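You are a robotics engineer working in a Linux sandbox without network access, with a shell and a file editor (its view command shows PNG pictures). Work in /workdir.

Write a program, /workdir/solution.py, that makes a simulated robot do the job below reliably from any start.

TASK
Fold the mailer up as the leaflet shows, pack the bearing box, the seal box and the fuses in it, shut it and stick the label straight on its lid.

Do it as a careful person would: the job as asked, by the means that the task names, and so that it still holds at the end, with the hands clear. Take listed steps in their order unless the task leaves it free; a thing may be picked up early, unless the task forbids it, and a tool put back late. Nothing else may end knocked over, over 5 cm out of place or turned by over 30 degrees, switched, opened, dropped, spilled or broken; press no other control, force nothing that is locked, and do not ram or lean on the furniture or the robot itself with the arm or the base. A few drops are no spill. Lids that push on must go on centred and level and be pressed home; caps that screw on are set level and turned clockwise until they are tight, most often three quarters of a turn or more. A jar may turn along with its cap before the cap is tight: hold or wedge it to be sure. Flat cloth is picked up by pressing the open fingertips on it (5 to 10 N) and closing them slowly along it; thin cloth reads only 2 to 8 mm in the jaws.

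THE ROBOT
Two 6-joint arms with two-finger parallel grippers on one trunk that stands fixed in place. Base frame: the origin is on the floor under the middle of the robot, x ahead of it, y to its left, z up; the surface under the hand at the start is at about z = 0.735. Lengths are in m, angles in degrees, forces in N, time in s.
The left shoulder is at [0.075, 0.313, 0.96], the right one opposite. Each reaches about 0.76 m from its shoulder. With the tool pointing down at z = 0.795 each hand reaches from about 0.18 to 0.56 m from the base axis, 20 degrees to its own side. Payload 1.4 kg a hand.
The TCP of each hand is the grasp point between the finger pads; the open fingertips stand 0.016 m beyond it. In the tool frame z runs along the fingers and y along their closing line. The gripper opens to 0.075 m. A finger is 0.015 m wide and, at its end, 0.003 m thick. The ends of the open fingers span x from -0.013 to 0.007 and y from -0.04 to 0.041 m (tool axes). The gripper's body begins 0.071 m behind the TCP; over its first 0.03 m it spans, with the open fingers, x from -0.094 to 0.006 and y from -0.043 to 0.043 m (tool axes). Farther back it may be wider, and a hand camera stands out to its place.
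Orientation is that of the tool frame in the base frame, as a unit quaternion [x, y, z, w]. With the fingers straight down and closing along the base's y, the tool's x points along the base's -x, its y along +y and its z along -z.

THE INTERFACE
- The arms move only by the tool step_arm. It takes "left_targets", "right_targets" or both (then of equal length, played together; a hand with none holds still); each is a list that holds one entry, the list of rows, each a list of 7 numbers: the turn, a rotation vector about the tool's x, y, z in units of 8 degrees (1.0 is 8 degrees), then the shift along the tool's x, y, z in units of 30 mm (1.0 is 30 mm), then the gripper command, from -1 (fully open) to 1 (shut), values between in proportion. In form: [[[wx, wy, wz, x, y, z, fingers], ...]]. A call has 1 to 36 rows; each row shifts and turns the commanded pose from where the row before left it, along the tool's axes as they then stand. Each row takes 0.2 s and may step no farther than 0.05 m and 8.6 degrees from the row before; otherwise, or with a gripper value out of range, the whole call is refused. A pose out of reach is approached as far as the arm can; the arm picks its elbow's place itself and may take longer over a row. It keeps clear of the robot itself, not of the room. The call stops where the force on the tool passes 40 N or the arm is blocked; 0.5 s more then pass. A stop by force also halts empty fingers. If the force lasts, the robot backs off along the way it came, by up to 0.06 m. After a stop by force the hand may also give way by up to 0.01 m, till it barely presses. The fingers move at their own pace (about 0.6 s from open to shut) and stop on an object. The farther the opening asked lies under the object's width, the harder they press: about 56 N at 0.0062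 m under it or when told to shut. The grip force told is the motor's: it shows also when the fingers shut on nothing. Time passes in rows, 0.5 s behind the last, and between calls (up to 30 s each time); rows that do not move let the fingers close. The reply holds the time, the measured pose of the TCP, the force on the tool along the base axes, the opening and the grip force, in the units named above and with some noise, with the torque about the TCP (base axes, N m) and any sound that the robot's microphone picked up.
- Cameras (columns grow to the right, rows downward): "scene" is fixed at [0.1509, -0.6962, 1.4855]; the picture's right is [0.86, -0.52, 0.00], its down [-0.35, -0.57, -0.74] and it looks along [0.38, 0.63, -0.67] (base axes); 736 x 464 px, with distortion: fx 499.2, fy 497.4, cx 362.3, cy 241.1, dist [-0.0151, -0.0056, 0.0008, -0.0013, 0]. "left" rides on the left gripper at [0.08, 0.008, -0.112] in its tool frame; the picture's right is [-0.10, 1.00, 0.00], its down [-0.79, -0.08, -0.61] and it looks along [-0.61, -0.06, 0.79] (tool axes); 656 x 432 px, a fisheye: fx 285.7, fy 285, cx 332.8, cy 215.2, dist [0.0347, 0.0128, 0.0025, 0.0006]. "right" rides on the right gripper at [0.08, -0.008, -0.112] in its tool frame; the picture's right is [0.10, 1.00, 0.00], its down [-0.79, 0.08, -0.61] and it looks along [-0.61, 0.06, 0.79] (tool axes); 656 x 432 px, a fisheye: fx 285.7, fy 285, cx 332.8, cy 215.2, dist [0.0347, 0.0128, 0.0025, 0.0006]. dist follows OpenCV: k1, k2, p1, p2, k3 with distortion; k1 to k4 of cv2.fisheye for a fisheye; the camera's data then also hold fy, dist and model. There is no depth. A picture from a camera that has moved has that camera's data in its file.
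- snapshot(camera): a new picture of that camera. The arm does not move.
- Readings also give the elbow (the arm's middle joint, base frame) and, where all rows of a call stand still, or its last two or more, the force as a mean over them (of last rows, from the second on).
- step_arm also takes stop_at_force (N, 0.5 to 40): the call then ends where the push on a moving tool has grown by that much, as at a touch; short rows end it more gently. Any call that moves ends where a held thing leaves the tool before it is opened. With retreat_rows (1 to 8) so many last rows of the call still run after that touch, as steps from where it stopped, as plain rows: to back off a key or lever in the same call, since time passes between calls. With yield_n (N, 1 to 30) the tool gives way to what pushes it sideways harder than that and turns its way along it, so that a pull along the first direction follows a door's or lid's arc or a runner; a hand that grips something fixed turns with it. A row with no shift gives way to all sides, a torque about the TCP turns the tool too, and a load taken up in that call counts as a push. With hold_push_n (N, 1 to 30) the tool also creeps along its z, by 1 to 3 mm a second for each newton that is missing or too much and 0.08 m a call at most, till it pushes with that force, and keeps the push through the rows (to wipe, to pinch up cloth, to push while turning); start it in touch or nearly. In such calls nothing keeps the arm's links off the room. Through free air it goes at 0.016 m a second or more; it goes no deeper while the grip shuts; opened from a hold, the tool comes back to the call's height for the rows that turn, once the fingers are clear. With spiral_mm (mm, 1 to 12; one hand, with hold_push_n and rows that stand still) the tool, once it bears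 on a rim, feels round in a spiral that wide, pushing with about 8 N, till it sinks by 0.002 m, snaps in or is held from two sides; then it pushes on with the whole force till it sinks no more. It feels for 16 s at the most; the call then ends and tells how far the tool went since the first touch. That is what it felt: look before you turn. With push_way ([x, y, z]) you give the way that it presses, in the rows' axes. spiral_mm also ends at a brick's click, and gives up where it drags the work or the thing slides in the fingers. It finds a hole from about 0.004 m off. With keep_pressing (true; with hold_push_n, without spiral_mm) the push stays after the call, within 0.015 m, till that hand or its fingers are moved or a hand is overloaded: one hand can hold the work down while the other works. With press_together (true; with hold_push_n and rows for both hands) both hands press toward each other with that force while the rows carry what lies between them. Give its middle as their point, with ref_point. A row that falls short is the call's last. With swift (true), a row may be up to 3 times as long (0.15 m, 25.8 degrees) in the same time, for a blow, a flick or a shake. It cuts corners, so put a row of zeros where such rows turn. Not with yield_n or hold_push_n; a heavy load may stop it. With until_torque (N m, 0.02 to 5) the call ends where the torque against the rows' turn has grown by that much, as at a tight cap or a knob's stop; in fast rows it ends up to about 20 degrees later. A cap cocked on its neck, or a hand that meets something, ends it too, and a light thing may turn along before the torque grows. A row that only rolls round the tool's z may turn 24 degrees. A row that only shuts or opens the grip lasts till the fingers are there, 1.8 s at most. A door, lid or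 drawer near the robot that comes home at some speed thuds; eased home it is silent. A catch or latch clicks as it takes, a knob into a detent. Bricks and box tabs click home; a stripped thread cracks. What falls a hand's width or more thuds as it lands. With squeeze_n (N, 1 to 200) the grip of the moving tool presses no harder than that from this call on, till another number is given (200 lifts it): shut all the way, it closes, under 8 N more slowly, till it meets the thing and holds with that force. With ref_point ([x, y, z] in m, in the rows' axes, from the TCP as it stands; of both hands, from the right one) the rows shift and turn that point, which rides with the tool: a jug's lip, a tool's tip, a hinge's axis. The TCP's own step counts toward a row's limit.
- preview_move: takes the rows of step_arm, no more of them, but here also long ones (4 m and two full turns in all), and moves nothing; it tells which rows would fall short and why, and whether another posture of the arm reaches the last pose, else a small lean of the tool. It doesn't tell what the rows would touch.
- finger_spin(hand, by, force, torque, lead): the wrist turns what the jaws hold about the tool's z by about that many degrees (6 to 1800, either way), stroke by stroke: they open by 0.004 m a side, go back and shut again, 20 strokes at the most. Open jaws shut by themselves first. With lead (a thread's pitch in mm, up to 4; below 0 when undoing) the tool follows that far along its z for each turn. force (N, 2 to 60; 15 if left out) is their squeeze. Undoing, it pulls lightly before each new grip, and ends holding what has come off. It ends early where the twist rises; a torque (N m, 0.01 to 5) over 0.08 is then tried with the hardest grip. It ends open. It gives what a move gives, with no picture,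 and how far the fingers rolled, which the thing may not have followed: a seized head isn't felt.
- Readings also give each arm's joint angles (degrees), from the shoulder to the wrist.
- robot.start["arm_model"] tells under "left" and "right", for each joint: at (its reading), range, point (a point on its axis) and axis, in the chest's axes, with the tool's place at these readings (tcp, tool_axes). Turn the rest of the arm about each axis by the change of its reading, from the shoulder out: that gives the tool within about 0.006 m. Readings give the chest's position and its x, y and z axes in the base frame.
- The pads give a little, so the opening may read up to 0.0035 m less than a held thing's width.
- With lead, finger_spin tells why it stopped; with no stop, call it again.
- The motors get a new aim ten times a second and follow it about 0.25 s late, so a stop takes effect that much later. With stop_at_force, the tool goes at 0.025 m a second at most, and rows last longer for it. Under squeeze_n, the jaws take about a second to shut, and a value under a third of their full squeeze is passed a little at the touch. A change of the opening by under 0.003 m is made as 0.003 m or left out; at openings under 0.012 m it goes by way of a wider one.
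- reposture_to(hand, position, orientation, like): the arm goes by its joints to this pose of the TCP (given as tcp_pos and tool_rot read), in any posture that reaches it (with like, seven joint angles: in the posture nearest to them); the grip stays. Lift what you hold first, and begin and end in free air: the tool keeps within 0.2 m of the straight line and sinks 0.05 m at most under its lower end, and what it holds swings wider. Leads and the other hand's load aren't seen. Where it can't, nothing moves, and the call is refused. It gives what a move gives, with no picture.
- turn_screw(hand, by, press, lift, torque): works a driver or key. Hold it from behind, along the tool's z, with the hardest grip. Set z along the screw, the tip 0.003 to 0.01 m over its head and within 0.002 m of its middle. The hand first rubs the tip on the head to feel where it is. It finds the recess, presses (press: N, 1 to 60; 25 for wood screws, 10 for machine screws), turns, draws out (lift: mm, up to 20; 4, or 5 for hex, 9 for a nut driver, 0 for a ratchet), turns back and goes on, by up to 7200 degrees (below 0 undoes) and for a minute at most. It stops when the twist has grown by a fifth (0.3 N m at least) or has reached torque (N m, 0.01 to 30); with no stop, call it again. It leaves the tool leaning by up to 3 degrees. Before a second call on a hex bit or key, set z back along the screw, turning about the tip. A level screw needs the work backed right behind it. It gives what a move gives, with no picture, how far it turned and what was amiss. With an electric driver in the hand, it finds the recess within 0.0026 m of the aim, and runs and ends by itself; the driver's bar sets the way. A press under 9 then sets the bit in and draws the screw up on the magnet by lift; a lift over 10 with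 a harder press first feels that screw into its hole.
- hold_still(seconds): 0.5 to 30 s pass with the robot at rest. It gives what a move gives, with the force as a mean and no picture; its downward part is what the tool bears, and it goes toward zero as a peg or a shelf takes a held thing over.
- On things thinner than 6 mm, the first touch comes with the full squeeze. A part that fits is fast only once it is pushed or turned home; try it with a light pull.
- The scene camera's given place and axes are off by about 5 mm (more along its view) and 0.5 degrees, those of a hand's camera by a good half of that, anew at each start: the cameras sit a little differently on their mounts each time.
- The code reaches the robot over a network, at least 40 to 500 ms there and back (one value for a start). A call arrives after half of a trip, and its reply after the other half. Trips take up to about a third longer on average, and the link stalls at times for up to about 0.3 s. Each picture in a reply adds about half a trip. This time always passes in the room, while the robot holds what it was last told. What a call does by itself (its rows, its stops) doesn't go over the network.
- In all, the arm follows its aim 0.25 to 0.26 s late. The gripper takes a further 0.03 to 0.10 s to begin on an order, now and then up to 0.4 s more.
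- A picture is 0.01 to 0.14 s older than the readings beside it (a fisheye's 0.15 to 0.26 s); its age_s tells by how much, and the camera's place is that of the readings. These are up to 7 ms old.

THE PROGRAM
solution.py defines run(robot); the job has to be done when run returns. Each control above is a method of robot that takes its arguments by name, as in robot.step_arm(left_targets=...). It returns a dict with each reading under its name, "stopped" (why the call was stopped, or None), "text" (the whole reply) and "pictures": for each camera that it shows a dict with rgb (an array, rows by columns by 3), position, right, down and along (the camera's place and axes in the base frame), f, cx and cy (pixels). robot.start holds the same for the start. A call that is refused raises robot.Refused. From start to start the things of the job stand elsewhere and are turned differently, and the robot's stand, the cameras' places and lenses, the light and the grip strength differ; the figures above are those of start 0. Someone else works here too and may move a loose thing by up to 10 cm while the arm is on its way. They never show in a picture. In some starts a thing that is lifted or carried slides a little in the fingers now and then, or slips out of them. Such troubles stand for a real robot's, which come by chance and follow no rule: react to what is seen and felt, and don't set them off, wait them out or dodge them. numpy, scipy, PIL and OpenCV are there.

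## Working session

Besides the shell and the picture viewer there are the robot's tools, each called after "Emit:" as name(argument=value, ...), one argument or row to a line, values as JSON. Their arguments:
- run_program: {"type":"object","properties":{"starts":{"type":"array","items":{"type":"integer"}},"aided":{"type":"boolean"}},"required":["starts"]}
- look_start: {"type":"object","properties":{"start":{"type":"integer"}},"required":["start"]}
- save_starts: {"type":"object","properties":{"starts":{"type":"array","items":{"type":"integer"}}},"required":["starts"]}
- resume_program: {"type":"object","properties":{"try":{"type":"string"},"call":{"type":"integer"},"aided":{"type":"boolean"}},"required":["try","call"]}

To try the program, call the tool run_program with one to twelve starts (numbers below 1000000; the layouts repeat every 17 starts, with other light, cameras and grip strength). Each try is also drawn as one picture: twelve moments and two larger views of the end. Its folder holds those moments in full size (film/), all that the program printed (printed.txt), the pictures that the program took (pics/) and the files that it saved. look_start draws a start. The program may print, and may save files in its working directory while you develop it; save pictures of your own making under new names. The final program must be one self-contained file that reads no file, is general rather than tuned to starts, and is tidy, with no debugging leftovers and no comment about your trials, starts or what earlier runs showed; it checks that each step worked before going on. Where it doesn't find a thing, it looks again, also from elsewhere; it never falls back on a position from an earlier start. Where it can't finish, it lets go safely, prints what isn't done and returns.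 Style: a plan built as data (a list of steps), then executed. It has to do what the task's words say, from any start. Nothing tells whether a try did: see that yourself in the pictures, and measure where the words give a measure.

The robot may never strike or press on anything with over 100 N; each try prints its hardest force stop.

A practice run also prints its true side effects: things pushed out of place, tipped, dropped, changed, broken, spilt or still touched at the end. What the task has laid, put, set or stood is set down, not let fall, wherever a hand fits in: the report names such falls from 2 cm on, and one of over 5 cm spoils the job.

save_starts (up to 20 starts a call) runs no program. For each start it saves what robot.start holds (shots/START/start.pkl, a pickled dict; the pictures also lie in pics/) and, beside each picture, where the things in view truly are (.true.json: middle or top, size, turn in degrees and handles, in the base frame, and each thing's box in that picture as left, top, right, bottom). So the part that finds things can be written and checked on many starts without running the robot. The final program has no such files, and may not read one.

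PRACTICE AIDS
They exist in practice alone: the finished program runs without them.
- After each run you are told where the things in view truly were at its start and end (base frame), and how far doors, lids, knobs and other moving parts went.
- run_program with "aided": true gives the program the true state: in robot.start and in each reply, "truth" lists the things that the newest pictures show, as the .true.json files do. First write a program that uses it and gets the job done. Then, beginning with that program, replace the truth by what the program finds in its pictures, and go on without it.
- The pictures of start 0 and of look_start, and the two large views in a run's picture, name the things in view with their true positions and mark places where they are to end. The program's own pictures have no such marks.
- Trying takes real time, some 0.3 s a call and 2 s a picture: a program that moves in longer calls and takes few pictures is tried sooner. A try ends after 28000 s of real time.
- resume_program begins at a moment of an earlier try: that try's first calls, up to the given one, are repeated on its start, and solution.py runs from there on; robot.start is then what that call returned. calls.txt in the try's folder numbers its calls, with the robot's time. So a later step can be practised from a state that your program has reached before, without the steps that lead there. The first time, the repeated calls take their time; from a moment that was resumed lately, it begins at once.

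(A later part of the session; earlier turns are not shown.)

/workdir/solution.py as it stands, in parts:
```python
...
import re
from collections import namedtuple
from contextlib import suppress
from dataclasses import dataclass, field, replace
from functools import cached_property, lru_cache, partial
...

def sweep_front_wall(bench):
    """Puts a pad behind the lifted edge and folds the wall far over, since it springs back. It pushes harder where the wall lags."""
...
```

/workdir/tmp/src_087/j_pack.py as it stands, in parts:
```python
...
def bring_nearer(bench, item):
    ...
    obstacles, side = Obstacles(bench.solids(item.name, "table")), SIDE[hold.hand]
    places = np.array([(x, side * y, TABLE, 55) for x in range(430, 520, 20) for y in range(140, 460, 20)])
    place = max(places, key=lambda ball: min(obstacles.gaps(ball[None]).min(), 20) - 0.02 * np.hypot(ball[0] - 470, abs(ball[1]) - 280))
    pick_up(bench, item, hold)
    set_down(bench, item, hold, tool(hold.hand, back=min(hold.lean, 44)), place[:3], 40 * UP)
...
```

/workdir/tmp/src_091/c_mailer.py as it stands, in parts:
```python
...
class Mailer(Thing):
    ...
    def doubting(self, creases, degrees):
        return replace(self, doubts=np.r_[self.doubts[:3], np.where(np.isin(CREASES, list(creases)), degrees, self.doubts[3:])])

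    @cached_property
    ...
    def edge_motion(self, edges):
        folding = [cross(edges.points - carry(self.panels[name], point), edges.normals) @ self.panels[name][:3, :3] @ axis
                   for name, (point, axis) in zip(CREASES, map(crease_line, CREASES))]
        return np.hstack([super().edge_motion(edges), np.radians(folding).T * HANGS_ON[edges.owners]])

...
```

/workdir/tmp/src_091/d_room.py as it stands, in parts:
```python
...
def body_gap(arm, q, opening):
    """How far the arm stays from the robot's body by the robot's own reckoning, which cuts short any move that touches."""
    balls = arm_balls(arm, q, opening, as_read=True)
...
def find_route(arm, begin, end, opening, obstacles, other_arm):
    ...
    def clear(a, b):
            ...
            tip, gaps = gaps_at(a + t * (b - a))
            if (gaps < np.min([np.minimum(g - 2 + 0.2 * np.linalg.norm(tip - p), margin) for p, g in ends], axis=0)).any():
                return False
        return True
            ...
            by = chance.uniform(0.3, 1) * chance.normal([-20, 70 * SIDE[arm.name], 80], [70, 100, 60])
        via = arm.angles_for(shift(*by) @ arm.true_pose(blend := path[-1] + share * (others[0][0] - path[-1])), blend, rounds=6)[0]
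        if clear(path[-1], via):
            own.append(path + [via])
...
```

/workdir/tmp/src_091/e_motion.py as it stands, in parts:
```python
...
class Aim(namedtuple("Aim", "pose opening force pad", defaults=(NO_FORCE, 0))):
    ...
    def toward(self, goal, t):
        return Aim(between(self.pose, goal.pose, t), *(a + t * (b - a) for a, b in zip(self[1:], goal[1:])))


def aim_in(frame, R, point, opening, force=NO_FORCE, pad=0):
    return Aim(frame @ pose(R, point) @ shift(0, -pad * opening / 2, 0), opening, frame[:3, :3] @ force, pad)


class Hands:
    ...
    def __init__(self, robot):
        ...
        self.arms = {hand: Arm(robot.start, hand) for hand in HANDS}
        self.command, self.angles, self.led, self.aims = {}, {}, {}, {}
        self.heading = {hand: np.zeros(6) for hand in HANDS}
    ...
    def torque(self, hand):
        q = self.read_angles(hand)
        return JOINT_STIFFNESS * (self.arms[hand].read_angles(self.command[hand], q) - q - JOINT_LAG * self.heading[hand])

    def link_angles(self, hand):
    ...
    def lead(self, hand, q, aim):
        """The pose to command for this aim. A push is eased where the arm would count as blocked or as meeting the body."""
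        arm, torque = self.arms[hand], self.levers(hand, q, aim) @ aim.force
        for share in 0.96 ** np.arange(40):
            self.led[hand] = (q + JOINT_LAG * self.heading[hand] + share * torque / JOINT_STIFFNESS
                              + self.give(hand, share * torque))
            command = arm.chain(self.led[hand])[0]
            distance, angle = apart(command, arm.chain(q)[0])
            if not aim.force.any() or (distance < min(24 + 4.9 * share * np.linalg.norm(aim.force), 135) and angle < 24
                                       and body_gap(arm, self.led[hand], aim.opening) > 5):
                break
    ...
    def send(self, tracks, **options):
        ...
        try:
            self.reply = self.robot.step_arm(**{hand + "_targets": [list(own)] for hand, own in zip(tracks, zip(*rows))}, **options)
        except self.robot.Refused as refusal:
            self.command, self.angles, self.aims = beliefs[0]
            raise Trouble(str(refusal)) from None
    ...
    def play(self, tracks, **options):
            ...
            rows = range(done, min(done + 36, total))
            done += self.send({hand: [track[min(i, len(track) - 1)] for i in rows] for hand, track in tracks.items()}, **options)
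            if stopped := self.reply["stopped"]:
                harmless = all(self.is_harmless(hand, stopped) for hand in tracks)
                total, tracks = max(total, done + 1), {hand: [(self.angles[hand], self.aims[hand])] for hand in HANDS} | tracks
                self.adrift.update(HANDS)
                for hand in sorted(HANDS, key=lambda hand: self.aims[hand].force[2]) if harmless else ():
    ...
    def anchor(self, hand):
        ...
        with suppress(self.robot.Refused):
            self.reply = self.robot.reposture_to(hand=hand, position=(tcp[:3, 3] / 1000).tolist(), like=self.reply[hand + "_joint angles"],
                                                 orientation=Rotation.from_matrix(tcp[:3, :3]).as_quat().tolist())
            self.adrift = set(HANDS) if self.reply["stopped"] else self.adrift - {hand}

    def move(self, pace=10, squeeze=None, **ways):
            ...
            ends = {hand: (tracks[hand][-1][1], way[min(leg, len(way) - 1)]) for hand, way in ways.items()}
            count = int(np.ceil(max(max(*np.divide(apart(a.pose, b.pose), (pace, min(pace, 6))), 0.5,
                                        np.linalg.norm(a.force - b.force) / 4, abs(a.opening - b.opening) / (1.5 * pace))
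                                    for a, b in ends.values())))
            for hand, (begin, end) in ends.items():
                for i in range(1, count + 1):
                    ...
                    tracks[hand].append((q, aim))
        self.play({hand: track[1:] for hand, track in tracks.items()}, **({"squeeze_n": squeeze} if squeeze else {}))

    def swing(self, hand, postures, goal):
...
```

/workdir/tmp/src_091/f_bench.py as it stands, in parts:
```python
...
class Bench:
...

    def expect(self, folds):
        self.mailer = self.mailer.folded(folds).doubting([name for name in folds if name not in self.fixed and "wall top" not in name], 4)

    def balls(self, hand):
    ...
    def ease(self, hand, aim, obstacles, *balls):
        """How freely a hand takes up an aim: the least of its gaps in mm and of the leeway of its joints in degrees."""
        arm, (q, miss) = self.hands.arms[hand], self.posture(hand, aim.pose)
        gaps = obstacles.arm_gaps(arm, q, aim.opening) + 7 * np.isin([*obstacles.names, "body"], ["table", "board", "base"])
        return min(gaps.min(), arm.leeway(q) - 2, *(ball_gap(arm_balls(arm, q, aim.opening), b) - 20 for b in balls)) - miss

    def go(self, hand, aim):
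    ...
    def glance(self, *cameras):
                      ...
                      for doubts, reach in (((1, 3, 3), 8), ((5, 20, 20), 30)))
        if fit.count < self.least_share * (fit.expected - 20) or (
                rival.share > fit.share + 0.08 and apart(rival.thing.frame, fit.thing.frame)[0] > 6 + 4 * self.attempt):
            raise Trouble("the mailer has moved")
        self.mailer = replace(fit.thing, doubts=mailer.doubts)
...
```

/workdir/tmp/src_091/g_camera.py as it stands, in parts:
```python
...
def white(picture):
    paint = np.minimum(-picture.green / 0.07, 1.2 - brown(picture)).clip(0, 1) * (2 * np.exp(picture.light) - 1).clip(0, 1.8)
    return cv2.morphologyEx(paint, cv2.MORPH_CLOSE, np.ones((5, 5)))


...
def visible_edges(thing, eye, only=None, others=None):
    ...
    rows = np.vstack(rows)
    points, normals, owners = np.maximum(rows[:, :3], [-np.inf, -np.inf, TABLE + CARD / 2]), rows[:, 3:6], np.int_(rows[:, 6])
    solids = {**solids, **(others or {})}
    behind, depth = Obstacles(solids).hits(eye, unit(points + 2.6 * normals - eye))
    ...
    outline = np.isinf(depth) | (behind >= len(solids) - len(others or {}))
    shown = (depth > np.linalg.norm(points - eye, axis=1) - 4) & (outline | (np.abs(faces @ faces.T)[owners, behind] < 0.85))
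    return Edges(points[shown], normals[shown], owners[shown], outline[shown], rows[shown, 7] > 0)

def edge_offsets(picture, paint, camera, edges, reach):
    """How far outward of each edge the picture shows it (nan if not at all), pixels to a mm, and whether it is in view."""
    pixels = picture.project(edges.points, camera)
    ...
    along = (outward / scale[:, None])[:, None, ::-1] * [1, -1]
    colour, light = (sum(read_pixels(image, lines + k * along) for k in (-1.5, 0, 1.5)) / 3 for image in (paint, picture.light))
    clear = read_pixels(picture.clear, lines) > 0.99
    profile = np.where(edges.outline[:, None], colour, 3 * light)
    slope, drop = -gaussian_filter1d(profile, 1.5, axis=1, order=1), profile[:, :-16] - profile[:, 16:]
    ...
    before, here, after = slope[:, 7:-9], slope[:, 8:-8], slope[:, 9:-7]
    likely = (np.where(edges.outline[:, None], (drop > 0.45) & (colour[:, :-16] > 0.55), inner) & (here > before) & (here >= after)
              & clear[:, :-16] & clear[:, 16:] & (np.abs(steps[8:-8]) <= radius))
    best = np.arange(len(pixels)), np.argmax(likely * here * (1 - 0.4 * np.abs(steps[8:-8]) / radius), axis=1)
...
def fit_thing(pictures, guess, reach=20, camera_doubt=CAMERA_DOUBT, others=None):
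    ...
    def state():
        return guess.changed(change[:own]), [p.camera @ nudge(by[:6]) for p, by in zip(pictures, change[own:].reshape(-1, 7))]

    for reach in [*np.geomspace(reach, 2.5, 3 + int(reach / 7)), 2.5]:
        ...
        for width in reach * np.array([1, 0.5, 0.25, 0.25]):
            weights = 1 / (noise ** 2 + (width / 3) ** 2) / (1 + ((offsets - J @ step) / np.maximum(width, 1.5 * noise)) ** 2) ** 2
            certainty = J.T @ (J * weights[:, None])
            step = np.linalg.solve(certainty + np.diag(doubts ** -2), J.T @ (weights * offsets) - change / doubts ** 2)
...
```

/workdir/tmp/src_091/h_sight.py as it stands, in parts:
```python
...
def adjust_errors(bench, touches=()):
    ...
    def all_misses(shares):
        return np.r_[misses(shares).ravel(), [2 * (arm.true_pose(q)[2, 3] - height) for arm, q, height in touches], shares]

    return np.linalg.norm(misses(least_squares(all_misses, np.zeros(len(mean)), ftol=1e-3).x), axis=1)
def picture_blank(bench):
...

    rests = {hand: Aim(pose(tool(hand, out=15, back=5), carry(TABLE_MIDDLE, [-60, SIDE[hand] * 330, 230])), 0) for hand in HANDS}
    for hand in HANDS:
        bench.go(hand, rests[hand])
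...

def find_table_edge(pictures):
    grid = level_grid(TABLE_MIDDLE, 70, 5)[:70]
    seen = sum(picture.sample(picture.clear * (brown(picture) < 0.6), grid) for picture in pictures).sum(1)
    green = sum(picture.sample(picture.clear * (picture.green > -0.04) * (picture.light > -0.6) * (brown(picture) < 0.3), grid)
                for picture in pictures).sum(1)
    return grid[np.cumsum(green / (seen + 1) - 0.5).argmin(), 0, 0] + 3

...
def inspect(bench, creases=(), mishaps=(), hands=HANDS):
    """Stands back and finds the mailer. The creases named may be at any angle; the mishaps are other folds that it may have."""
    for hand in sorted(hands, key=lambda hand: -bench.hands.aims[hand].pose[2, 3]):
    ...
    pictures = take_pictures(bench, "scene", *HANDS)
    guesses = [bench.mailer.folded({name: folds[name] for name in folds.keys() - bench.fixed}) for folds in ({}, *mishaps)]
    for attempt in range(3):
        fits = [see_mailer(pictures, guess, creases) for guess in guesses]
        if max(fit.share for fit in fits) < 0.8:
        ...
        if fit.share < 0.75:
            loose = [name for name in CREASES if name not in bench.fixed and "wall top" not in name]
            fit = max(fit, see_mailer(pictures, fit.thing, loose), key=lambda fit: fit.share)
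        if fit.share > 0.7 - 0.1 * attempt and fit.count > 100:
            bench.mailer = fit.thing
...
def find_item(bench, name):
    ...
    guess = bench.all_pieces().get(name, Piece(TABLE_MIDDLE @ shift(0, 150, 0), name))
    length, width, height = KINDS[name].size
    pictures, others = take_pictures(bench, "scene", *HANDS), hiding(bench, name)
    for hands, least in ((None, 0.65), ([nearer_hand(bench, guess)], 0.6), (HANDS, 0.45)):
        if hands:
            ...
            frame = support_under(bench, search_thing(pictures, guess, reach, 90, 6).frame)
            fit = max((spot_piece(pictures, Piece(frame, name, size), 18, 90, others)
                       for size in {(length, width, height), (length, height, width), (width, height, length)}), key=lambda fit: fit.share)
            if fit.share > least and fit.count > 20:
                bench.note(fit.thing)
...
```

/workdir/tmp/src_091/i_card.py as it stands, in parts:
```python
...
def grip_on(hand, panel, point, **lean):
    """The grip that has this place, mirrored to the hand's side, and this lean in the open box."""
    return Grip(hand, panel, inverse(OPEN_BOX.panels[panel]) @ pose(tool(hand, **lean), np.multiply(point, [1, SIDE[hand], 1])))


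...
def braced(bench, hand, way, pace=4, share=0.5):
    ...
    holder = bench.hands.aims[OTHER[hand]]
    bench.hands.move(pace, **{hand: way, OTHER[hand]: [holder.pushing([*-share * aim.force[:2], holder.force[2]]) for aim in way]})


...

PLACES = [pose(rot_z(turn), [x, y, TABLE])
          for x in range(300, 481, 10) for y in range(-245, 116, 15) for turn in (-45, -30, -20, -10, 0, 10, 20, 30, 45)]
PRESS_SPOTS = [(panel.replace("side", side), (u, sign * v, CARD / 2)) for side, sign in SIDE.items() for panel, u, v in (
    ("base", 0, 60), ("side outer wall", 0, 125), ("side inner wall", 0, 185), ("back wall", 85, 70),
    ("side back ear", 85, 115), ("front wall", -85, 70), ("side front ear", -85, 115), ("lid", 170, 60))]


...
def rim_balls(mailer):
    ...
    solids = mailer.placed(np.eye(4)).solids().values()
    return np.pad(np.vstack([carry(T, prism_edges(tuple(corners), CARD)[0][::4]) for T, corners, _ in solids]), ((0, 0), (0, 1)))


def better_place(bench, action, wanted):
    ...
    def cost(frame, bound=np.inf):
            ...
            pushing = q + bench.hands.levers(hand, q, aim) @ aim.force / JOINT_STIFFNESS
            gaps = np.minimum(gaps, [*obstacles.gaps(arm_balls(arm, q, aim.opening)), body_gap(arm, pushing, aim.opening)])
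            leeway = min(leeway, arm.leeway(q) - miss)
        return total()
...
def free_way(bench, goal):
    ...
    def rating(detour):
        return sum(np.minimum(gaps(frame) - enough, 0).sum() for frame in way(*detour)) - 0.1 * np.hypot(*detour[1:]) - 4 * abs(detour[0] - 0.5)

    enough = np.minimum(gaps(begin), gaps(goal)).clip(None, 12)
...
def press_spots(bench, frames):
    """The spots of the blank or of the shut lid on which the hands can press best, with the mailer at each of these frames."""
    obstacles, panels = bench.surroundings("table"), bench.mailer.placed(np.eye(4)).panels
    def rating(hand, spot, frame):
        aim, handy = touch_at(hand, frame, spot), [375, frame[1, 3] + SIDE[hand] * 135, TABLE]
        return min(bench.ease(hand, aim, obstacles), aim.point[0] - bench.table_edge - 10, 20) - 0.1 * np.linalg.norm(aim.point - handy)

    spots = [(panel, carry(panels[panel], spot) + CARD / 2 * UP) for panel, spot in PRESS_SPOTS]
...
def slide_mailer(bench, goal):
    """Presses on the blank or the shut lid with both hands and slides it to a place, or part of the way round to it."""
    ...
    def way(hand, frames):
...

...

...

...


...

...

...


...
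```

```bash
cd /workdir; cat > tmp/wrap.py <<'EOF'
import sys; sys.path.insert(0,'dev')
from sub import *
sub('c_',
'''        return replace(self, doubts=np.r_[self.doubts[:3], np.where(np.isin(CREASES, list(creases)), degrees, self.doubts[3:])])
''','''        fold_doubts = np.where(np.isin(CREASES, list(creases)), degrees, self.doubts[3:])
        return replace(self, doubts=np.r_[self.doubts[:3], fold_doubts])
''',
'''        folding = [cross(edges.points - carry(self.panels[name], point), edges.normals) @ self.panels[name][:3, :3] @ axis
                   for name, (point, axis) in zip(CREASES, map(crease_line, CREASES))]
''','''        hinges = [(self.panels[name], *crease_line(name)) for name in CREASES]
        folding = [cross(edges.points - carry(T, point), edges.normals) @ T[:3, :3] @ axis for T, point, axis in hinges]
''')
sub('d_',
'''"""How far the arm stays from the robot's body by the robot's own reckoning, which cuts short any move that touches."""''',
'''"""How far the arm stays from the body as the robot reckons it; the robot cuts short any move that touches."""''',
'''            if (gaps < np.min([np.minimum(g - 2 + 0.2 * np.linalg.norm(tip - p), margin) for p, g in ends], axis=0)).any():
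''','''            near_ends = [end_gaps - 2 + 0.2 * np.linalg.norm(tip - end_tip) for end_tip, end_gaps in ends]
            if (gaps < np.minimum(*near_ends).clip(None, margin)).any():
''',
'''        via = arm.angles_for(shift(*by) @ arm.true_pose(blend := path[-1] + share * (others[0][0] - path[-1])), blend, rounds=6)[0]
''','''        blend = path[-1] + share * (others[0][0] - path[-1])
        via = arm.angles_for(shift(*by) @ arm.true_pose(blend), blend, rounds=6)[0]
''')
sub('e_',
'''        return JOINT_STIFFNESS * (self.arms[hand].read_angles(self.command[hand], q) - q - JOINT_LAG * self.heading[hand])
''','''        commanded = self.arms[hand].read_angles(self.command[hand], q)
        return JOINT_STIFFNESS * (commanded - q - JOINT_LAG * self.heading[hand])
''',
'''"""The pose to command for this aim. A push is eased where the arm would count as blocked or as meeting the body."""''',
'''"""The pose to command for an aim. A push is eased where the arm would count as blocked or meet the body."""''',
'''        try:
            self.reply = self.robot.step_arm(**{hand + "_targets": [list(own)] for hand, own in zip(tracks, zip(*rows))}, **options)
''','''        targets = {hand + "_targets": [list(own)] for hand, own in zip(tracks, zip(*rows))}
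        try:
            self.reply = self.robot.step_arm(**targets, **options)
''',
'''            done += self.send({hand: [track[min(i, len(track) - 1)] for i in rows] for hand, track in tracks.items()}, **options)
''','''            part = {hand: [track[min(i, len(track) - 1)] for i in rows] for hand, track in tracks.items()}
            done += self.send(part, **options)
''',
'''                total, tracks = max(total, done + 1), {hand: [(self.angles[hand], self.aims[hand])] for hand in HANDS} | tracks
''','''                total = max(total, done + 1)
                tracks = {hand: [(self.angles[hand], self.aims[hand])] for hand in HANDS} | tracks
''',
'''            self.reply = self.robot.reposture_to(hand=hand, position=(tcp[:3, 3] / 1000).tolist(), like=self.reply[hand + "_joint angles"],
                                                 orientation=Rotation.from_matrix(tcp[:3, :3]).as_quat().tolist())
''','''            self.reply = self.robot.reposture_to(
                hand=hand, position=(tcp[:3, 3] / 1000).tolist(), like=self.reply[hand + "_joint angles"],
                orientation=Rotation.from_matrix(tcp[:3, :3]).as_quat().tolist())
''',
'''            count = int(np.ceil(max(max(*np.divide(apart(a.pose, b.pose), (pace, min(pace, 6))), 0.5,
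                                        np.linalg.norm(a.force - b.force) / 4, abs(a.opening - b.opening) / (1.5 * pace))
                                    for a, b in ends.values())))
''','''            count = max(begin.rows_to(end, pace) for begin, end in ends.values())
''',
'''        return Aim(between(self.pose, goal.pose, t), *(a + t * (b - a) for a, b in zip(self[1:], goal[1:])))
''','''        return Aim(between(self.pose, goal.pose, t), *(a + t * (b - a) for a, b in zip(self[1:], goal[1:])))

    def rows_to(self, goal, pace):
        distance, angle = apart(self.pose, goal.pose)
        force, jaws = np.linalg.norm(self.force - goal.force), abs(self.opening - goal.opening)
        return int(np.ceil(max(distance / pace, angle / min(pace, 6), force / 4, jaws / (1.5 * pace), 0.5)))
''',
'''        self.play({hand: track[1:] for hand, track in tracks.items()}, **({"squeeze_n": squeeze} if squeeze else {}))
''','''        options = {"squeeze_n": squeeze} if squeeze else {}
        self.play({hand: track[1:] for hand, track in tracks.items()}, **options)
''',
'''            self.led[hand] = (q + JOINT_LAG * self.heading[hand] + share * torque / JOINT_STIFFNESS
                              + self.give(hand, share * torque))
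            command = arm.chain(self.led[hand])[0]
''','''            eased = share * torque
            led = q + JOINT_LAG * self.heading[hand] + eased / JOINT_STIFFNESS + self.give(hand, eased)
            command = arm.chain(led)[0]
''','body_gap(arm, self.led[hand], aim.opening)','body_gap(arm, led, aim.opening)',
'self.command, self.angles, self.led, self.aims = {}, {}, {}, {}','self.command, self.angles, self.aims = {}, {}, {}')
sub('f_',
'''        self.mailer = self.mailer.folded(folds).doubting([name for name in folds if name not in self.fixed and "wall top" not in name], 4)
''','''        self.mailer = self.mailer.folded(folds).doubting(self.loose(folds), 4)
''',
'''    def expect(self, folds):
''','''    def loose(self, creases):
        """Those of the creases that can still swing and whose panels are wide enough to show it."""
        return [name for name in creases if name not in self.fixed and "wall top" not in name]

    def expect(self, folds):
''',
'''        if fit.count < self.least_share * (fit.expected - 20) or (
                rival.share > fit.share + 0.08 and apart(rival.thing.frame, fit.thing.frame)[0] > 6 + 4 * self.attempt):
''','''        elsewhere = apart(rival.thing.frame, fit.thing.frame)[0] > 6 + 4 * self.attempt
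        if fit.count < self.least_share * (fit.expected - 20) or (elsewhere and rival.share > fit.share + 0.08):
''',
'''"""How freely a hand takes up an aim: the least of its gaps in mm and of the leeway of its joints in degrees."""''',
'''"""How freely a hand takes up an aim: the least of its gaps in mm and of its joints' leeway in degrees."""''',
'''        gaps = obstacles.arm_gaps(arm, q, aim.opening) + 7 * np.isin([*obstacles.names, "body"], ["table", "board", "base"])
        return min(gaps.min(), arm.leeway(q) - 2, *(ball_gap(arm_balls(arm, q, aim.opening), b) - 20 for b in balls)) - miss
''','''        supports = np.isin([*obstacles.names, "body"], ["table", "board", "base"])
        gaps = obstacles.arm_gaps(arm, q, aim.opening) + 7 * supports
        ball_gaps = [ball_gap(arm_balls(arm, q, aim.opening), others) - 20 for others in balls]
        return min(*gaps, *ball_gaps, arm.leeway(q) - 2) - miss
''')
sub('g_',
'''    paint = np.minimum(-picture.green / 0.07, 1.2 - brown(picture)).clip(0, 1) * (2 * np.exp(picture.light) - 1).clip(0, 1.8)
    return cv2.morphologyEx(paint, cv2.MORPH_CLOSE, np.ones((5, 5)))
''','''    colourless = np.minimum(-picture.green / 0.07, 1.2 - brown(picture)).clip(0, 1)
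    bright = (2 * np.exp(picture.light) - 1).clip(0, 1.8)
    return cv2.morphologyEx(colourless * bright, cv2.MORPH_CLOSE, np.ones((5, 5)))
''',
'''    points, normals, owners = np.maximum(rows[:, :3], [-np.inf, -np.inf, TABLE + CARD / 2]), rows[:, 3:6], np.int_(rows[:, 6])
''','''    points = np.maximum(rows[:, :3], [-np.inf, -np.inf, TABLE + CARD / 2])
    normals, owners = rows[:, 3:6], np.int_(rows[:, 6])
''',
'''    shown = (depth > np.linalg.norm(points - eye, axis=1) - 4) & (outline | (np.abs(faces @ faces.T)[owners, behind] < 0.85))
''','''    lit_otherwise = np.abs(faces @ faces.T)[owners, behind] < 0.85
    shown = (depth > np.linalg.norm(points - eye, axis=1) - 4) & (outline | lit_otherwise)
''',
'''"""How far outward of each edge the picture shows it (nan if not at all), pixels to a mm, and whether it is in view."""''',
'''"""For each edge: how far outward the picture shows it (else nan), pixels to a mm, and whether it is in view."""''',
'''    colour, light = (sum(read_pixels(image, lines + k * along) for k in (-1.5, 0, 1.5)) / 3 for image in (paint, picture.light))
''','''    colour, light = (sum(read_pixels(image, lines + k * along) for k in (-1.5, 0, 1.5)) / 3
                     for image in (paint, picture.light))
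''',
'''    likely = (np.where(edges.outline[:, None], (drop > 0.45) & (colour[:, :-16] > 0.55), inner) & (here > before) & (here >= after)
''','''    outer = (drop > 0.45) & (colour[:, :-16] > 0.55)
    likely = (np.where(edges.outline[:, None], outer, inner) & (here > before) & (here >= after)
''',
'''        return guess.changed(change[:own]), [p.camera @ nudge(by[:6]) for p, by in zip(pictures, change[own:].reshape(-1, 7))]
''','''        nudges = [nudge(by[:6]) for by in change[own:].reshape(-1, 7)]
        return guess.changed(change[:own]), [picture.camera @ by for picture, by in zip(pictures, nudges)]
''',
'''            weights = 1 / (noise ** 2 + (width / 3) ** 2) / (1 + ((offsets - J @ step) / np.maximum(width, 1.5 * noise)) ** 2) ** 2
''','''            strays = (offsets - J @ step) / np.maximum(width, 1.5 * noise)
            weights = 1 / (noise ** 2 + (width / 3) ** 2) / (1 + strays ** 2) ** 2
''')
sub('h_',
'''        return np.r_[misses(shares).ravel(), [2 * (arm.true_pose(q)[2, 3] - height) for arm, q, height in touches], shares]
''','''        seen = misses(shares).ravel()
        return np.r_[seen, [2 * (arm.true_pose(q)[2, 3] - height) for arm, q, height in touches], shares]
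''',
'''    rests = {hand: Aim(pose(tool(hand, out=15, back=5), carry(TABLE_MIDDLE, [-60, SIDE[hand] * 330, 230])), 0) for hand in HANDS}
''','''    rests = {hand: aim_in(TABLE_MIDDLE, tool(hand, out=15, back=5), [-60, SIDE[hand] * 330, 230], 0) for hand in HANDS}
''',
'''    green = sum(picture.sample(picture.clear * (picture.green > -0.04) * (picture.light > -0.6) * (brown(picture) < 0.3), grid)
                for picture in pictures).sum(1)
''','''    green = sum(picture.sample(picture.clear * is_table(picture), grid) for picture in pictures).sum(1)
''',
'''def find_table_edge(pictures):
''','''def find_table_edge(pictures):
    def is_table(picture):
        return (picture.green > -0.04) & (picture.light > -0.6) & (brown(picture) < 0.3)

''',
'''"""Stands back and finds the mailer. The creases named may be at any angle; the mishaps are other folds that it may have."""''',
'''"""Stands back and finds the mailer. The creases may be at any angle; mishaps are other folds that it may have."""''',
'''    guesses = [bench.mailer.folded({name: folds[name] for name in folds.keys() - bench.fixed}) for folds in ({}, *mishaps)]
''','''    guesses = [bench.mailer.folded({name: folds[name] for name in folds.keys() - bench.fixed})
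               for folds in ({}, *mishaps)]
''',
'''            loose = [name for name in CREASES if name not in bench.fixed and "wall top" not in name]
            fit = max(fit, see_mailer(pictures, fit.thing, loose), key=lambda fit: fit.share)
''','''            fit = max(fit, see_mailer(pictures, fit.thing, bench.loose(CREASES)), key=lambda fit: fit.share)
''',
'''    length, width, height = KINDS[name].size
''','''    length, width, height = KINDS[name].size
    sizes = {(length, width, height), (length, height, width), (width, height, length)}
''',
'''            fit = max((spot_piece(pictures, Piece(frame, name, size), 18, 90, others)
                       for size in {(length, width, height), (length, height, width), (width, height, length)}), key=lambda fit: fit.share)
''','''            fits = [spot_piece(pictures, Piece(frame, name, size), 18, 90, others) for size in sizes]
            fit = max(fits, key=lambda fit: fit.share)
''')
EOF
python tmp/wrap.py; grep -n '.\{121,\}' src/[a-h]*.py; grep -n "\.led\b" src/*.py dev/harness.py
```

```text
src/h_sight.py:74:    mean, spread = np.r_[ERROR_MEAN, ERROR_MEAN, np.zeros(9)], np.r_[ERROR_SPREAD, ERROR_SPREAD, SCENE_SPREAD, 20, 100, 100]
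```

```bash
cd /workdir; cat > tmp/wrap2.py <<'EOF'
import sys; sys.path.insert(0,'dev')
from sub import *
sub('h_',
'''    mean, spread = np.r_[ERROR_MEAN, ERROR_MEAN, np.zeros(9)], np.r_[ERROR_SPREAD, ERROR_SPREAD, SCENE_SPREAD, 20, 100, 100]
''','''    mean = np.r_[ERROR_MEAN, ERROR_MEAN, np.zeros(9)]
    spread = np.r_[ERROR_SPREAD, ERROR_SPREAD, SCENE_SPREAD, 20, 100, 100]
''')
sub('i_',
'''    return Grip(hand, panel, inverse(OPEN_BOX.panels[panel]) @ pose(tool(hand, **lean), np.multiply(point, [1, SIDE[hand], 1])))
''','''    in_the_box = pose(tool(hand, **lean), np.multiply(point, [1, SIDE[hand], 1]))
    return Grip(hand, panel, inverse(OPEN_BOX.panels[panel]) @ in_the_box)
''',
'''    bench.hands.move(pace, **{hand: way, OTHER[hand]: [holder.pushing([*-share * aim.force[:2], holder.force[2]]) for aim in way]})
''','''    leaning = [holder.pushing([*-share * aim.force[:2], holder.force[2]]) for aim in way]
    bench.hands.move(pace, **{hand: way, OTHER[hand]: leaning})
''',
'''PLACES = [pose(rot_z(turn), [x, y, TABLE])
          for x in range(300, 481, 10) for y in range(-245, 116, 15) for turn in (-45, -30, -20, -10, 0, 10, 20, 30, 45)]
PRESS_SPOTS = [(panel.replace("side", side), (u, sign * v, CARD / 2)) for side, sign in SIDE.items() for panel, u, v in (
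    ("base", 0, 60), ("side outer wall", 0, 125), ("side inner wall", 0, 185), ("back wall", 85, 70),
    ("side back ear", 85, 115), ("front wall", -85, 70), ("side front ear", -85, 115), ("lid", 170, 60))]
''','''PLACES = [pose(rot_z(turn), [x, y, TABLE]) for x, y, turn in product(
    range(300, 481, 10), range(-245, 116, 15), (-45, -30, -20, -10, 0, 10, 20, 30, 45))]
HALF_SPOTS = (("base", 0, 60), ("{} outer wall", 0, 125), ("{} inner wall", 0, 185), ("back wall", 85, 70),
              ("{} back ear", 85, 115), ("front wall", -85, 70), ("{} front ear", -85, 115), ("lid", 170, 60))
PRESS_SPOTS = [(panel.format(side), (u, SIDE[side] * v, CARD / 2)) for side in HANDS for panel, u, v in HALF_SPOTS]
''',
'''    return np.pad(np.vstack([carry(T, prism_edges(tuple(corners), CARD)[0][::4]) for T, corners, _ in solids]), ((0, 0), (0, 1)))
''','''    points = np.vstack([carry(T, prism_edges(tuple(corners), CARD)[0][::4]) for T, corners, _ in solids])
    return np.column_stack([points, np.zeros(len(points))])
''',
'''            gaps = np.minimum(gaps, [*obstacles.gaps(arm_balls(arm, q, aim.opening)), body_gap(arm, pushing, aim.opening)])
''','''            arm_gaps = [*obstacles.gaps(arm_balls(arm, q, aim.opening)), body_gap(arm, pushing, aim.opening)]
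            gaps = np.minimum(gaps, arm_gaps)
''',
'''        return sum(np.minimum(gaps(frame) - enough, 0).sum() for frame in way(*detour)) - 0.1 * np.hypot(*detour[1:]) - 4 * abs(detour[0] - 0.5)
''','''        lack = sum((enough - gaps(frame)).clip(0).sum() for frame in way(*detour))
        return -lack - 0.1 * np.hypot(*detour[1:]) - 4 * abs(detour[0] - 0.5)
''',
'''"""The spots of the blank or of the shut lid on which the hands can press best, with the mailer at each of these frames."""''',
'''"""Where the hands can best press on the blank or the shut lid, with the mailer at each of these frames."""''',
'''        return min(bench.ease(hand, aim, obstacles), aim.point[0] - bench.table_edge - 10, 20) - 0.1 * np.linalg.norm(aim.point - handy)
''','''        room = min(bench.ease(hand, aim, obstacles), aim.point[0] - bench.table_edge - 10, 20)
        return room - 0.1 * np.linalg.norm(aim.point - handy)
''',
'''"""Presses on the blank or the shut lid with both hands and slides it to a place, or part of the way round to it."""''',
'''"""Presses on the blank or the shut lid with both hands and slides it to a place, turning it by 45 at most."""''',
'''        return [at(frames[0]), at(frames[0], force=-6 * UP), *(at(frame, force=drag) for frame, drag in zip(frames, [drags[0], *drags]))]
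''','''        sliding = [at(frame, force=drag) for frame, drag in zip(frames, [drags[0], *drags])]
        return [at(frames[0]), at(frames[0], force=-6 * UP), *sliding]
''',
'''        hands.move(5, **{hand: [aim.pushing([*hands.state(hand).force[:2].clip(-6, 6), -6])] * 2 for hand, aim in hands.aims.items()})
''','''        hands.move(5, **{hand: [aim.pushing([*hands.state(hand).force[:2].clip(-6, 6), -6])] * 2
                         for hand, aim in hands.aims.items()})
''',
'''    for _ in range(0 if 20 < bench.mailer.folds["lid"] < 80 else 4):
        goal = better_place(bench, action, wanted)
''','''    """Moves the mailer to where the hands can work at it. With its lid half shut it offers no hold."""
    for _ in range(0 if 20 < bench.mailer.folds["lid"] < 80 else 4):
        goal, folds = better_place(bench, action, wanted), bench.mailer.folds
''',
'''        (pull_mailer if bench.mailer.folds["front wall"] > 60 > bench.mailer.folds["lid"] else slide_mailer)(bench, goal)
''','''        move_mailer = pull_mailer if folds["front wall"] > 60 > folds["lid"] else slide_mailer
        move_mailer(bench, goal)
''',
'''"""Lifts a panel off the table: one fingertip stands in its crease, the other clamps its edge, and the hand tips over."""''',
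'''"""Lifts a panel off the table: one fingertip stands in its crease, one clamps its edge, and the hand tips."""''',
'''    bench.lead(hand, *[at(0, wide, wide, 0, 8, up) for up in (6, 3, 0, -3)], at(0, wide, wide, 10, 8, share=0.5), pace=6)
''','''    sinking = [at(0, wide, wide, 0, 8, up) for up in (6, 3, 0, -3)]
    bench.lead(hand, *sinking, at(0, wide, wide, 10, 8, share=0.5), pace=6)
''',
'''    bench.lead(hand, clamped(33, 0.6), clamped(22, 0.3), *[at(22, span + 8, span + 8, 0, 3)] * 2, at(13, 70, 70, 0, 6, 45), pace=6)
''','''    opened = at(22, span + 8, span + 8, 0, 3)
    bench.lead(hand, clamped(33, 0.6), clamped(22, 0.3), opened, opened, at(13, 70, 70, 0, 6, 45), pace=6)
''',
'''"""Puts a pad behind the lifted edge and folds the wall far over, since it springs back. It pushes harder where the wall lags."""''',
'''"""Folds the wall far over with a pad, since it springs back, and pushes harder where the wall lags."""''',
'''        pad, depth = np.sign(R[:, 1] @ hinge.outward), np.interp(angle, [35, 60, 115, 150], [min(rest, 17), 17, 17, 10])
''','''        pad = np.sign(R[:, 1] @ hinge.outward)
        depth = np.interp(angle, [35, 60, 115, 150], [min(rest, 17), 17, 17, 10])
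''',
'''        aim = hinge.aim(R, angle, radius, CARD / 2, 40, pad=pad).pushing(push * hinge.frame(max(angle, slope - 12))[:3, 2])
''','''        force = push * hinge.frame(max(angle, slope - 12))[:3, 2]
        aim = hinge.aim(R, angle, radius, CARD / 2, 40, pad=pad).pushing(force)
''',
'''    bench.lead(hand, at(begin - 15, 0, 64), at(begin - 15, 0), *[at(a, (a - begin) / 25) for a in (begin, *arc(begin, top, 11), top)])
    bench.lead(hand, *[at(a, (a - rest) / (top - rest)) for a in arc(top, rest - 22, 14)], at(rest - 22, 0).drawn_back(40), pace=7)
''','''    bench.lead(hand, at(begin - 15, 0, 64), at(begin - 15, 0),
               *[at(a, (a - begin) / 25) for a in (begin, *arc(begin, top, 11), top)])
    bench.lead(hand, *[at(a, (a - rest) / (top - rest)) for a in arc(top, rest - 22, 14)],
               at(rest - 22, 0).drawn_back(40), pace=7)
''',
'''    grip, begin = grip_on("right", "right back ear", [34, 89.85, 30], back=lean + 90 - top), bench.mailer.folds["back wall"]
''','''    grip = grip_on("right", "right back ear", [34, 89.85, 30], back=lean + 90 - top)
    begin = bench.mailer.folds["back wall"]
''',
'''    bench.lead("right", *[at(a, np.clip((a - begin) / 5, 0, 1), 2) for a in arc(begin, top, 3.9)], at(top, 1, press), pace=4)
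''','''    rising = [at(a, np.clip((a - begin) / 5, 0, 1), 2) for a in arc(begin, top, 3.9)]
    bench.lead("right", *rising, at(top, 1, press), pace=4)
''',
'''        place, turn = (grip.on(bench.mailer.folded({grip.panel: a, "front wall": wall})).pose for a in (angle, max(angle, least)))
''','''        place, turn = (grip.on(bench.mailer.folded({grip.panel: a, "front wall": wall})).pose
                       for a in (angle, max(angle, least)))
''',
'''    return aim_in(frame, tool(hand, out=out, back=27), [-18, side * v, z], opening, [-0.25 * up, side * outward, up], side * pad)
''','''    force = [-0.25 * up, side * outward, up]
    return aim_in(frame, tool(hand, out=out, back=27), [-18, side * v, z], opening, force, side * pad)
''',
'''"""Lifts the side panel and rolls it over the ears. Astride the wall's top, the jaws break its outer crease first."""''',
'''"""Lifts the side panel and rolls it over the ears. Astride its top, the jaws break its outer crease first."""''',
'''        braced(bench, hand, [at(204, 10, 35), at(190, 44, 35, 0, -0.5, 1), at(160, 74, 35, 0, -1, 1), at(126, 86, 30, 0, -1.5, 0.5)], 6)
''','''        braced(bench, hand, [at(204, 10, 35), at(190, 44, 35, 0, -0.5, 1), at(160, 74, 35, 0, -1, 1),
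                             at(126, 86, 30, 0, -1.5, 0.5)], 6)
''',
'''        braced(bench, hand, [at(95, 46, 12, 54, pad=1, wall=wall), at(95, 48, 30, 50, -1, pad=1, wall=72), at(95, 50, 45, 46, -3, pad=1)])
''','''        braced(bench, hand, [at(95, 46, 12, 54, pad=1, wall=wall), at(95, 48, 30, 50, -1, pad=1, wall=72),
                             at(95, 50, 45, 46, -3, pad=1)])
''',
'''    bench.lead(hand, *[at(22, FULL_OPENING, 0)] * 3, at(22, FULL_OPENING, 0).drawn_back(30).moved(50 * UP), pace=10, squeeze=200)
''','''    opened = at(22, FULL_OPENING, 0)
    bench.lead(hand, *[opened] * 3, opened.drawn_back(30).moved(50 * UP), pace=10, squeeze=200)
''',
'''    at, begin = partial(Hinge(bench, wall, -12).aim, tool(hand, 90, 10, 10), radius=63, behind=-3, opening=12), bench.mailer.folds[wall]
    arrive(bench, hand, at(begin).moved(30 * UP))
    begin = bench.mailer.folds[wall]
    bench.lead(hand, at(begin), *[at(angle, push=(angle - 45) / 15, inward=6) for angle in (begin, *arc(begin, 90))], pace=4)
''','''    at = partial(Hinge(bench, wall, -12).aim, tool(hand, 90, 10, 10), radius=63, behind=-3, opening=12)
    arrive(bench, hand, at(bench.mailer.folds[wall]).moved(30 * UP))
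    begin = bench.mailer.folds[wall]
    bench.lead(hand, at(begin), *[at(a, push=(a - 45) / 15, inward=6) for a in (begin, *arc(begin, 90))], pace=4)
''',
'''    bench.lead(hand, *[at(angle, push=(angle - begin) / 20, inward=3) for angle in arc(90, begin, 10)], at(begin).moved(30 * UP))
''','''    bench.lead(hand, *[at(a, push=(a - begin) / 20, inward=3) for a in arc(90, begin, 10)], at(begin).moved(30 * UP))
''',
'''    def play(rows, pace):
        frames = [mailer.frame @ shift(58, 0, 0) @ pose(rot_y(tipped)) @ shift(-58, 0, 0) for _, tipped, _ in rows]
        bench.hands.move(
            pace,
            right=[grip.on(mailer.placed(frame).folded({"tuck flap": angle})).pushing(frame[:3, :3] @ [1.8, 0, -3] * share)
                   for frame, (angle, _, share) in zip(frames, rows)],
            left=[Aim(frame @ inverse(mailer.frame) @ held, 0, -1.8 * share * frame[:3, 0]) for frame, (_, _, share) in zip(frames, rows)])

    play([(a, np.interp(a, [40, top - 10], [0, tilt]), min(a / 10, 1)) for a in arc(mailer.folds["tuck flap"], top)], 5)
    play([(rest + share * (top - rest), share * tilt, share) for share in arc(1, 0, 0.15)], 6)
''','''    def at(angle, tipped, share):
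        frame = mailer.frame @ shift(58, 0, 0) @ pose(rot_y(tipped)) @ shift(-58, 0, 0)
        folding = grip.on(mailer.placed(frame).folded({"tuck flap": angle}))
        return (Aim(frame @ inverse(mailer.frame) @ held, 0, -1.8 * share * frame[:3, 0]),
                folding.pushing(frame[:3, :3] @ [1.8, 0, -3] * share))

    left, right = zip(*[at(a, np.interp(a, [40, top - 10], [0, tilt]), min(a / 10, 1))
                        for a in arc(mailer.folds["tuck flap"], top)])
    bench.hands.move(5, left=left, right=right)
    left, right = zip(*[at(rest + share * (top - rest), share * tilt, share) for share in arc(1, 0, 0.15)])
    bench.hands.move(6, left=left, right=right)
''',
'''        return bench.aim(R, carry(flap, [224.2 + radius, 25, -off]), opening, on_flap * flap[:3, 2] + on_lid * lid[:3, 2], 1)
''','''        force = on_flap * flap[:3, 2] + on_lid * lid[:3, 2]
        return bench.aim(R, carry(flap, [224.2 + radius, 25, -off]), opening, force, 1)
''',
'''        lid = panels(angle, 90)[0]
        bench.lead(hand, bench.aim(tool(hand, 90, 10, back), carry(lid, [202, 25, -CARD / 2]), opening, push * lid[:3, 2], -1), pace=4)
''','''        lid, R = panels(angle, 90)[0], tool(hand, 90, 10, back)
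        bench.lead(hand, bench.aim(R, carry(lid, [202, 25, -CARD / 2]), opening, push * lid[:3, 2], -1), pace=4)
''')
sub('j_',
'''def best_hold(bench, item, leans=(30, 0, 8, 15, 22, 38, 44, 48, 51, 54, 57), turns=range(0, 360, 10), outs=(0, -12, 12)):
    """The easiest hold on an item, or None. The first lean is preferred, and so are jaws that are square to the item."""
''','''def best_hold(bench, item, leans=ALL_LEANS, turns=range(0, 360, 10), outs=(0, -12, 12)):
    """The easiest hold on an item, or None. The first lean is preferred, and so are jaws square to the item."""
''',
'''"fuses": Berth(-21, -33, 27, 6)}
''','''"fuses": Berth(-21, -33, 27, 6)}
ALL_LEANS = (30, 0, 8, 15, 22, 38, 44, 48, 51, 54, 57)
''',
'''            awkward = 0.3 * abs(lean - leans[0]) + 0.2 * abs(turn - 90 * quarters) + 0.5 * abs(out) + 0.5 * (hand == "right")
            rated.append((ease - awkward, hold))
''','''            awkward = 0.3 * abs(lean - leans[0]) + 0.2 * abs(turn - 90 * quarters) + 0.5 * abs(out)
            rated.append((ease - awkward - 0.5 * (hand == "right"), hold))
''',
'''    corners = np.array(list(product((-1, 1), repeat=3))) * (np.divide(item.size, 2) - 0.6 * radius) + item.size[2] / 2 * UP
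''','''    half = np.divide(item.size, 2)
    corners = list(product((-1, 1), repeat=3)) * (half - 0.6 * radius) + half[2] * UP
''',
'''    place = max(np.array([(x, side * y, TABLE, 55) for x in range(430, 520, 20) for y in range(140, 460, 20)]), key=rating)
    aim = resting_aim(hold, tool(hold.hand, back=min(hold.lean, 44)), place[:3])
''','''    places = np.array([(x, side * y, TABLE, 55) for x in range(430, 520, 20) for y in range(140, 460, 20)])
    aim = resting_aim(hold, tool(hold.hand, back=min(hold.lean, 44)), max(places, key=rating)[:3])
''')
EOF
python tmp/wrap2.py; grep -n '.\{121,\}' src/*.py
```

```text
src/i_card.py:545:    """Rolls a side wall over. One that has sprung back, or that stands without having clicked, is pressed on its top."""
src/k_plan.py:7:    """An action, the folds that it must leave as (least, most) degrees, any further check, and the folds that it fixes for good."""
src/k_plan.py:29:    Step("fold the front wall up", sweep_front_wall, {"front wall": (85, 110), "left front ear": ANY, "right front ear": ANY}, tries=6),
src/k_plan.py:31:                                            lean={"back": 8}, press=17, squeeze=7), {"right back ear": LIFTED}, tries=6),
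src/k_plan.py:33:    Step("fold the back wall up and its left ear in", fold_back_wall, {"back wall": (31, 110), "left back ear": SQUARE}),
src/k_plan.py:34:    *(Step(f"fold the {side} front ear in", partial(fold_front_ear, hand=side), {side + " front ear": SQUARE}) for side in HANDS),
src/k_plan.py:35:    *(Step(f"crease the {side} side", partial(crease_side, hand=side), {side + " outer wall": LIFTED}) for side in HANDS[::-1]),
```

```bash
cd /workdir; cat > tmp/wrap3.py <<'EOF'
import sys,re; sys.path.insert(0,'dev')
from sub import *
sub('i_','"""Rolls a side wall over. One that has sprung back, or that stands without having clicked, is pressed on its top."""',
'"""Rolls a side wall over. One that has sprung back, or stands without having clicked, is pressed on its top."""',
'''def sweep_front_wall(bench):''','''def lift_front_wall(bench):
    pinch_up(bench, "right", "front wall", along=-55, width=58.2, lean={"yaw": 90}, press=22, squeeze=14)


def lift_right_back_ear(bench):
    pinch_up(bench, "right", "right back ear", along=82, width=52.75, lean={"back": 8}, press=17, squeeze=7)


def sweep_front_wall(bench):''')
p='src/k_plan.py'; s=open(p).read()
a=s.index('PLAN = ['); b=s.index('\n]\n')
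s=s[:a]+'''PLAN = [
    Step("lift the front wall", lift_front_wall, {"front wall": LIFTED}, tries=6),
    Step("fold the front wall up", sweep_front_wall,
         {"front wall": (85, 110), "left front ear": ANY, "right front ear": ANY}, tries=6),
    Step("lift the right back ear", lift_right_back_ear, {"right back ear": LIFTED}, tries=6),
    Step("fold the right back ear in", fold_right_back_ear, {"right back ear": SQUARE}),
    Step("fold the back wall up, its left ear in", fold_back_wall, {"back wall": (31, 110), "left back ear": SQUARE}),
    *(Step(f"fold the {side} front ear in", partial(fold_front_ear, hand=side), {side + " front ear": SQUARE})
      for side in ("left", "right")),
    *(Step(f"crease the {side} side", partial(crease_side, hand=side), {side + " outer wall": LIFTED})
      for side in ("right", "left")),
    *(BoxStep(f"lock the {side} side wall", partial(lock_side, hand=side), {side + " outer wall": (78, 110)},
              check=partial(is_locked, side=side), fixes={**side_wall(side), "front wall": 89}, tries=8,
              mishaps=[side_wall(side, 50, 35, 70), side_wall(side, 15, 0, 0)])
      for side in ("left", "right")),
    *(BoxStep("pack the " + name, partial(pack, name=name), check=partial(is_packed, name=name), tries=8,
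              rehearsal=partial(reach_berth, name=name))
      for name in ITEMS),
    *(BoxStep(f"fold the {side} lid wing", partial(fold_wing, hand=side), {side + " lid wing": (85, 125)},
              fixes={side + " lid wing": 95})
      for side in ("right", "left")),
    BoxStep("fold the tuck flap", fold_tuck_flap, {"tuck flap": (42, 110)}),
    BoxStep("tuck the lid in", tuck_lid_in, {"lid": (70, 110)}, fixes={"tuck flap": 90, "back wall": 91}),
    BoxStep("press the lid home", press_lid, {"lid": SHUT}),
    BoxStep("lay the label on the lid", stick_label, check=is_labelled, rehearsal=lay_label),
    BoxStep("press the label on", smooth_label, {"lid": SHUT}, check=is_labelled),'''+s[b:]
open(p,'w').write(s)
sub('k_','ANY, LIFTED, SQUARE = (-90, 180), (11, 110), (68, 110)','ANY, LIFTED, SQUARE, SHUT = (-90, 180), (11, 110), (68, 110), (87, 110)',
'''    """An action, the folds that it must leave as (least, most) degrees, any further check, and the folds that it fixes for good."""
    name: str
    action: partial
    folds: dict = field(default_factory=dict)
    check: partial = None
    fixes: dict = field(default_factory=dict)
    tries: int = 4
    rehearsal: partial = None
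    place: tuple = (370, -65)
    mishaps: list = ()
''','''    """An action and how to tell that it has worked."""
    name: str
    action: Callable
    folds: dict = field(default_factory=dict)  # the least and most degrees at which it must leave these creases
    check: Callable = None                     # any further check
    fixes: dict = field(default_factory=dict)  # the folds that no longer change after it
    tries: int = 4
    rehearsal: Callable = None                 # the part of the action that takes room at the mailer, if not all
    place: tuple = (370, -65)                  # where the mailer stands best for it
    mishaps: list = ()                         # folds that a failed try may leave
''')
sub('a_','from collections import namedtuple\n','from collections import namedtuple\nfrom collections.abc import Callable\n')
# normalise file joins
import glob
for i,f in enumerate(sorted(glob.glob('src/*.py'))):
    t=open(f).read().strip('\n'); open(f,'w').write(('\n\n' if i else '')+t+'\n')
EOF
python tmp/wrap3.py; grep -n '.\{121,\}' src/*.py; python mk.py final; python - <<'EOF'
import ast,re,collections
s=open('/workdir/solution.py').read(); print(len(s.split('\n')), 'triple blanks', s.count('\n\n\n\n'))
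t=ast.parse(s)
names=collections.Counter(re.findall(r'[A-Za-z_][A-Za-z_0-9]*',s))
for n in ast.walk(t):
    if isinstance(n,(ast.FunctionDef,ast.ClassDef)) and names[n.name]<2: print('unused def',n.name)
    if isinstance(n,ast.FunctionDef):
        used={x.id for x in ast.walk(n) if isinstance(x,ast.Name) and isinstance(x.ctx,ast.Load)}
        st={x.id for x in ast.walk(n) if isinstance(x,ast.Name) and isinstance(x.ctx,ast.Store)}|{a.arg for a in n.args.args}
        u=st-used-{'_','self'}
        if u: print('unused in',n.name,u)
for n in t.body:
    if isinstance(n,ast.Assign):
        for x in ast.walk(n.targets[0]):
            if isinstance(x,ast.Name) and names[x.id]<2: print('unused const',x.id)
    if isinstance(n,(ast.Import,ast.ImportFrom)):
        for a in n.names:
            if names[a.asname or a.name]<2: print('unused import',a.name)
import builtins,symtable
G={x.get_name() for x in symtable.symtable(s,'s','exec').get_symbols() if x.is_assigned() or x.is_imported() or x.is_namespace()}|set(dir(builtins))
def walk(tb):
    for x in tb.get_symbols():
        if x.is_global() and x.get_name() not in G: print('undefined',x.get_name(),tb.get_name())
    for c in tb.get_children(): walk(c)
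walk(symtable.symtable(s,'s','exec'))
EOF
cat dev/dry.py | head -30
```

```text
2361 triple blanks 0
unused in search_thing {'score'}
unused in is_straight {'points'}
unused def __post_init__
unused in move {'pace', 'squeeze'}
unused in opening {'hand'}
unused in wait {'seconds'}
unused in unload {'hand'}
# dry run of the plan: reach and clearances.  usage: dry.py layouts... [from=word]
exec(open('/workdir/dev/env.py').read()); import traceback,time
def short(n): return ''.join(w[0] for w in n.split())
Bench.glance=lambda b,*c:None
def see_closely(b,h,p): return p
def find_item(b,n): return b.all_pieces()[n]
def is_labelled(b): return True
for s in PLAN:
    if getattr(s.check,'__name__','')=='is_labelled' or 'lock' in s.name: s.check=is_labelled
def inspect(b,c=(),m=()):
    for hand in sorted(HANDS, key=lambda hand: -b.hands.aims[hand].pose[2, 3]): stand_by(b,hand)
VERB='-v' in sys.argv
def rig(i):
    b=layout(i); H=b.hands; worst={}; rows=[0]; grip={}
    def play(tracks,**o):
        n=max(map(len,tracks.values())); rows[0]+=n+4; O=Obstacles(b.solids())
        for i in range(n):
            for h,t in tracks.items(): H.row(h,*t[min(i,len(t)-1)])
            if i%2 and i<n-1: continue
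            B={h:b.balls(h) for h in HANDS}
            def note(k,g): worst[k]=min(worst.get(k,1e9),g)
            note('arms',ball_gap(B['left'],B['right'])-10)
            C={h:arm_balls(H.arms[h],H.led.get(h,H.angles[h]),H.aims[h].opening) for h in HANDS}
            note('cmd',min(ball_gap(C['left'],C['right']),ball_gap(C['left'],B['right']),ball_gap(B['left'],C['right']))-10)
            for h in tracks:
                note(h[0]+':cmdbody',body_gap(H.arms[h],H.angles[h]+H.levers(h,H.angles[h],H.aims[h])@H.aims[h].force/JOINT_STIFFNESS,H.aims[h].opening)-4)
                a=H.arms[h]; q=H.angles[h]; far=B[h][np.linalg.norm(B[h][:,:3]-B[h][0,:3],axis=1).clip(None,np.linalg.norm(B[h][:,:3]-B[h][len(FINGER_BALLS),:3],axis=1))>25]
                if not len(a.load):
                  for k,g in zip(O.names,O.gaps(far)):
                    if VERB or k not in (*PANELS,*ITEMS,'label'): note(h[0]+':'+(short(k) if k in PANELS else k),g)
```

```bash
cd /workdir; python mk.py; cp -r src tmp/src_092
```

```text
(no output)
```

```bash
cd /workdir; ls runs | tail -4; diff -r src tmp/src_092 && echo same; tail -3 solution.py | cut -c1-200; grep -c "DROP=\|MOVE=" solution.py
```

```text
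088_start31
089_start31
090_start41
090_start47
same
    except Exception: print('# CRASH',traceback.format_exc()[-700:])
    REC['states']['end']=state_of(b); pickle.dump(REC,open('rec.pkl','wb')); builtins.print('reached',k,'cpu %.0f'%time.process_time())

0
```

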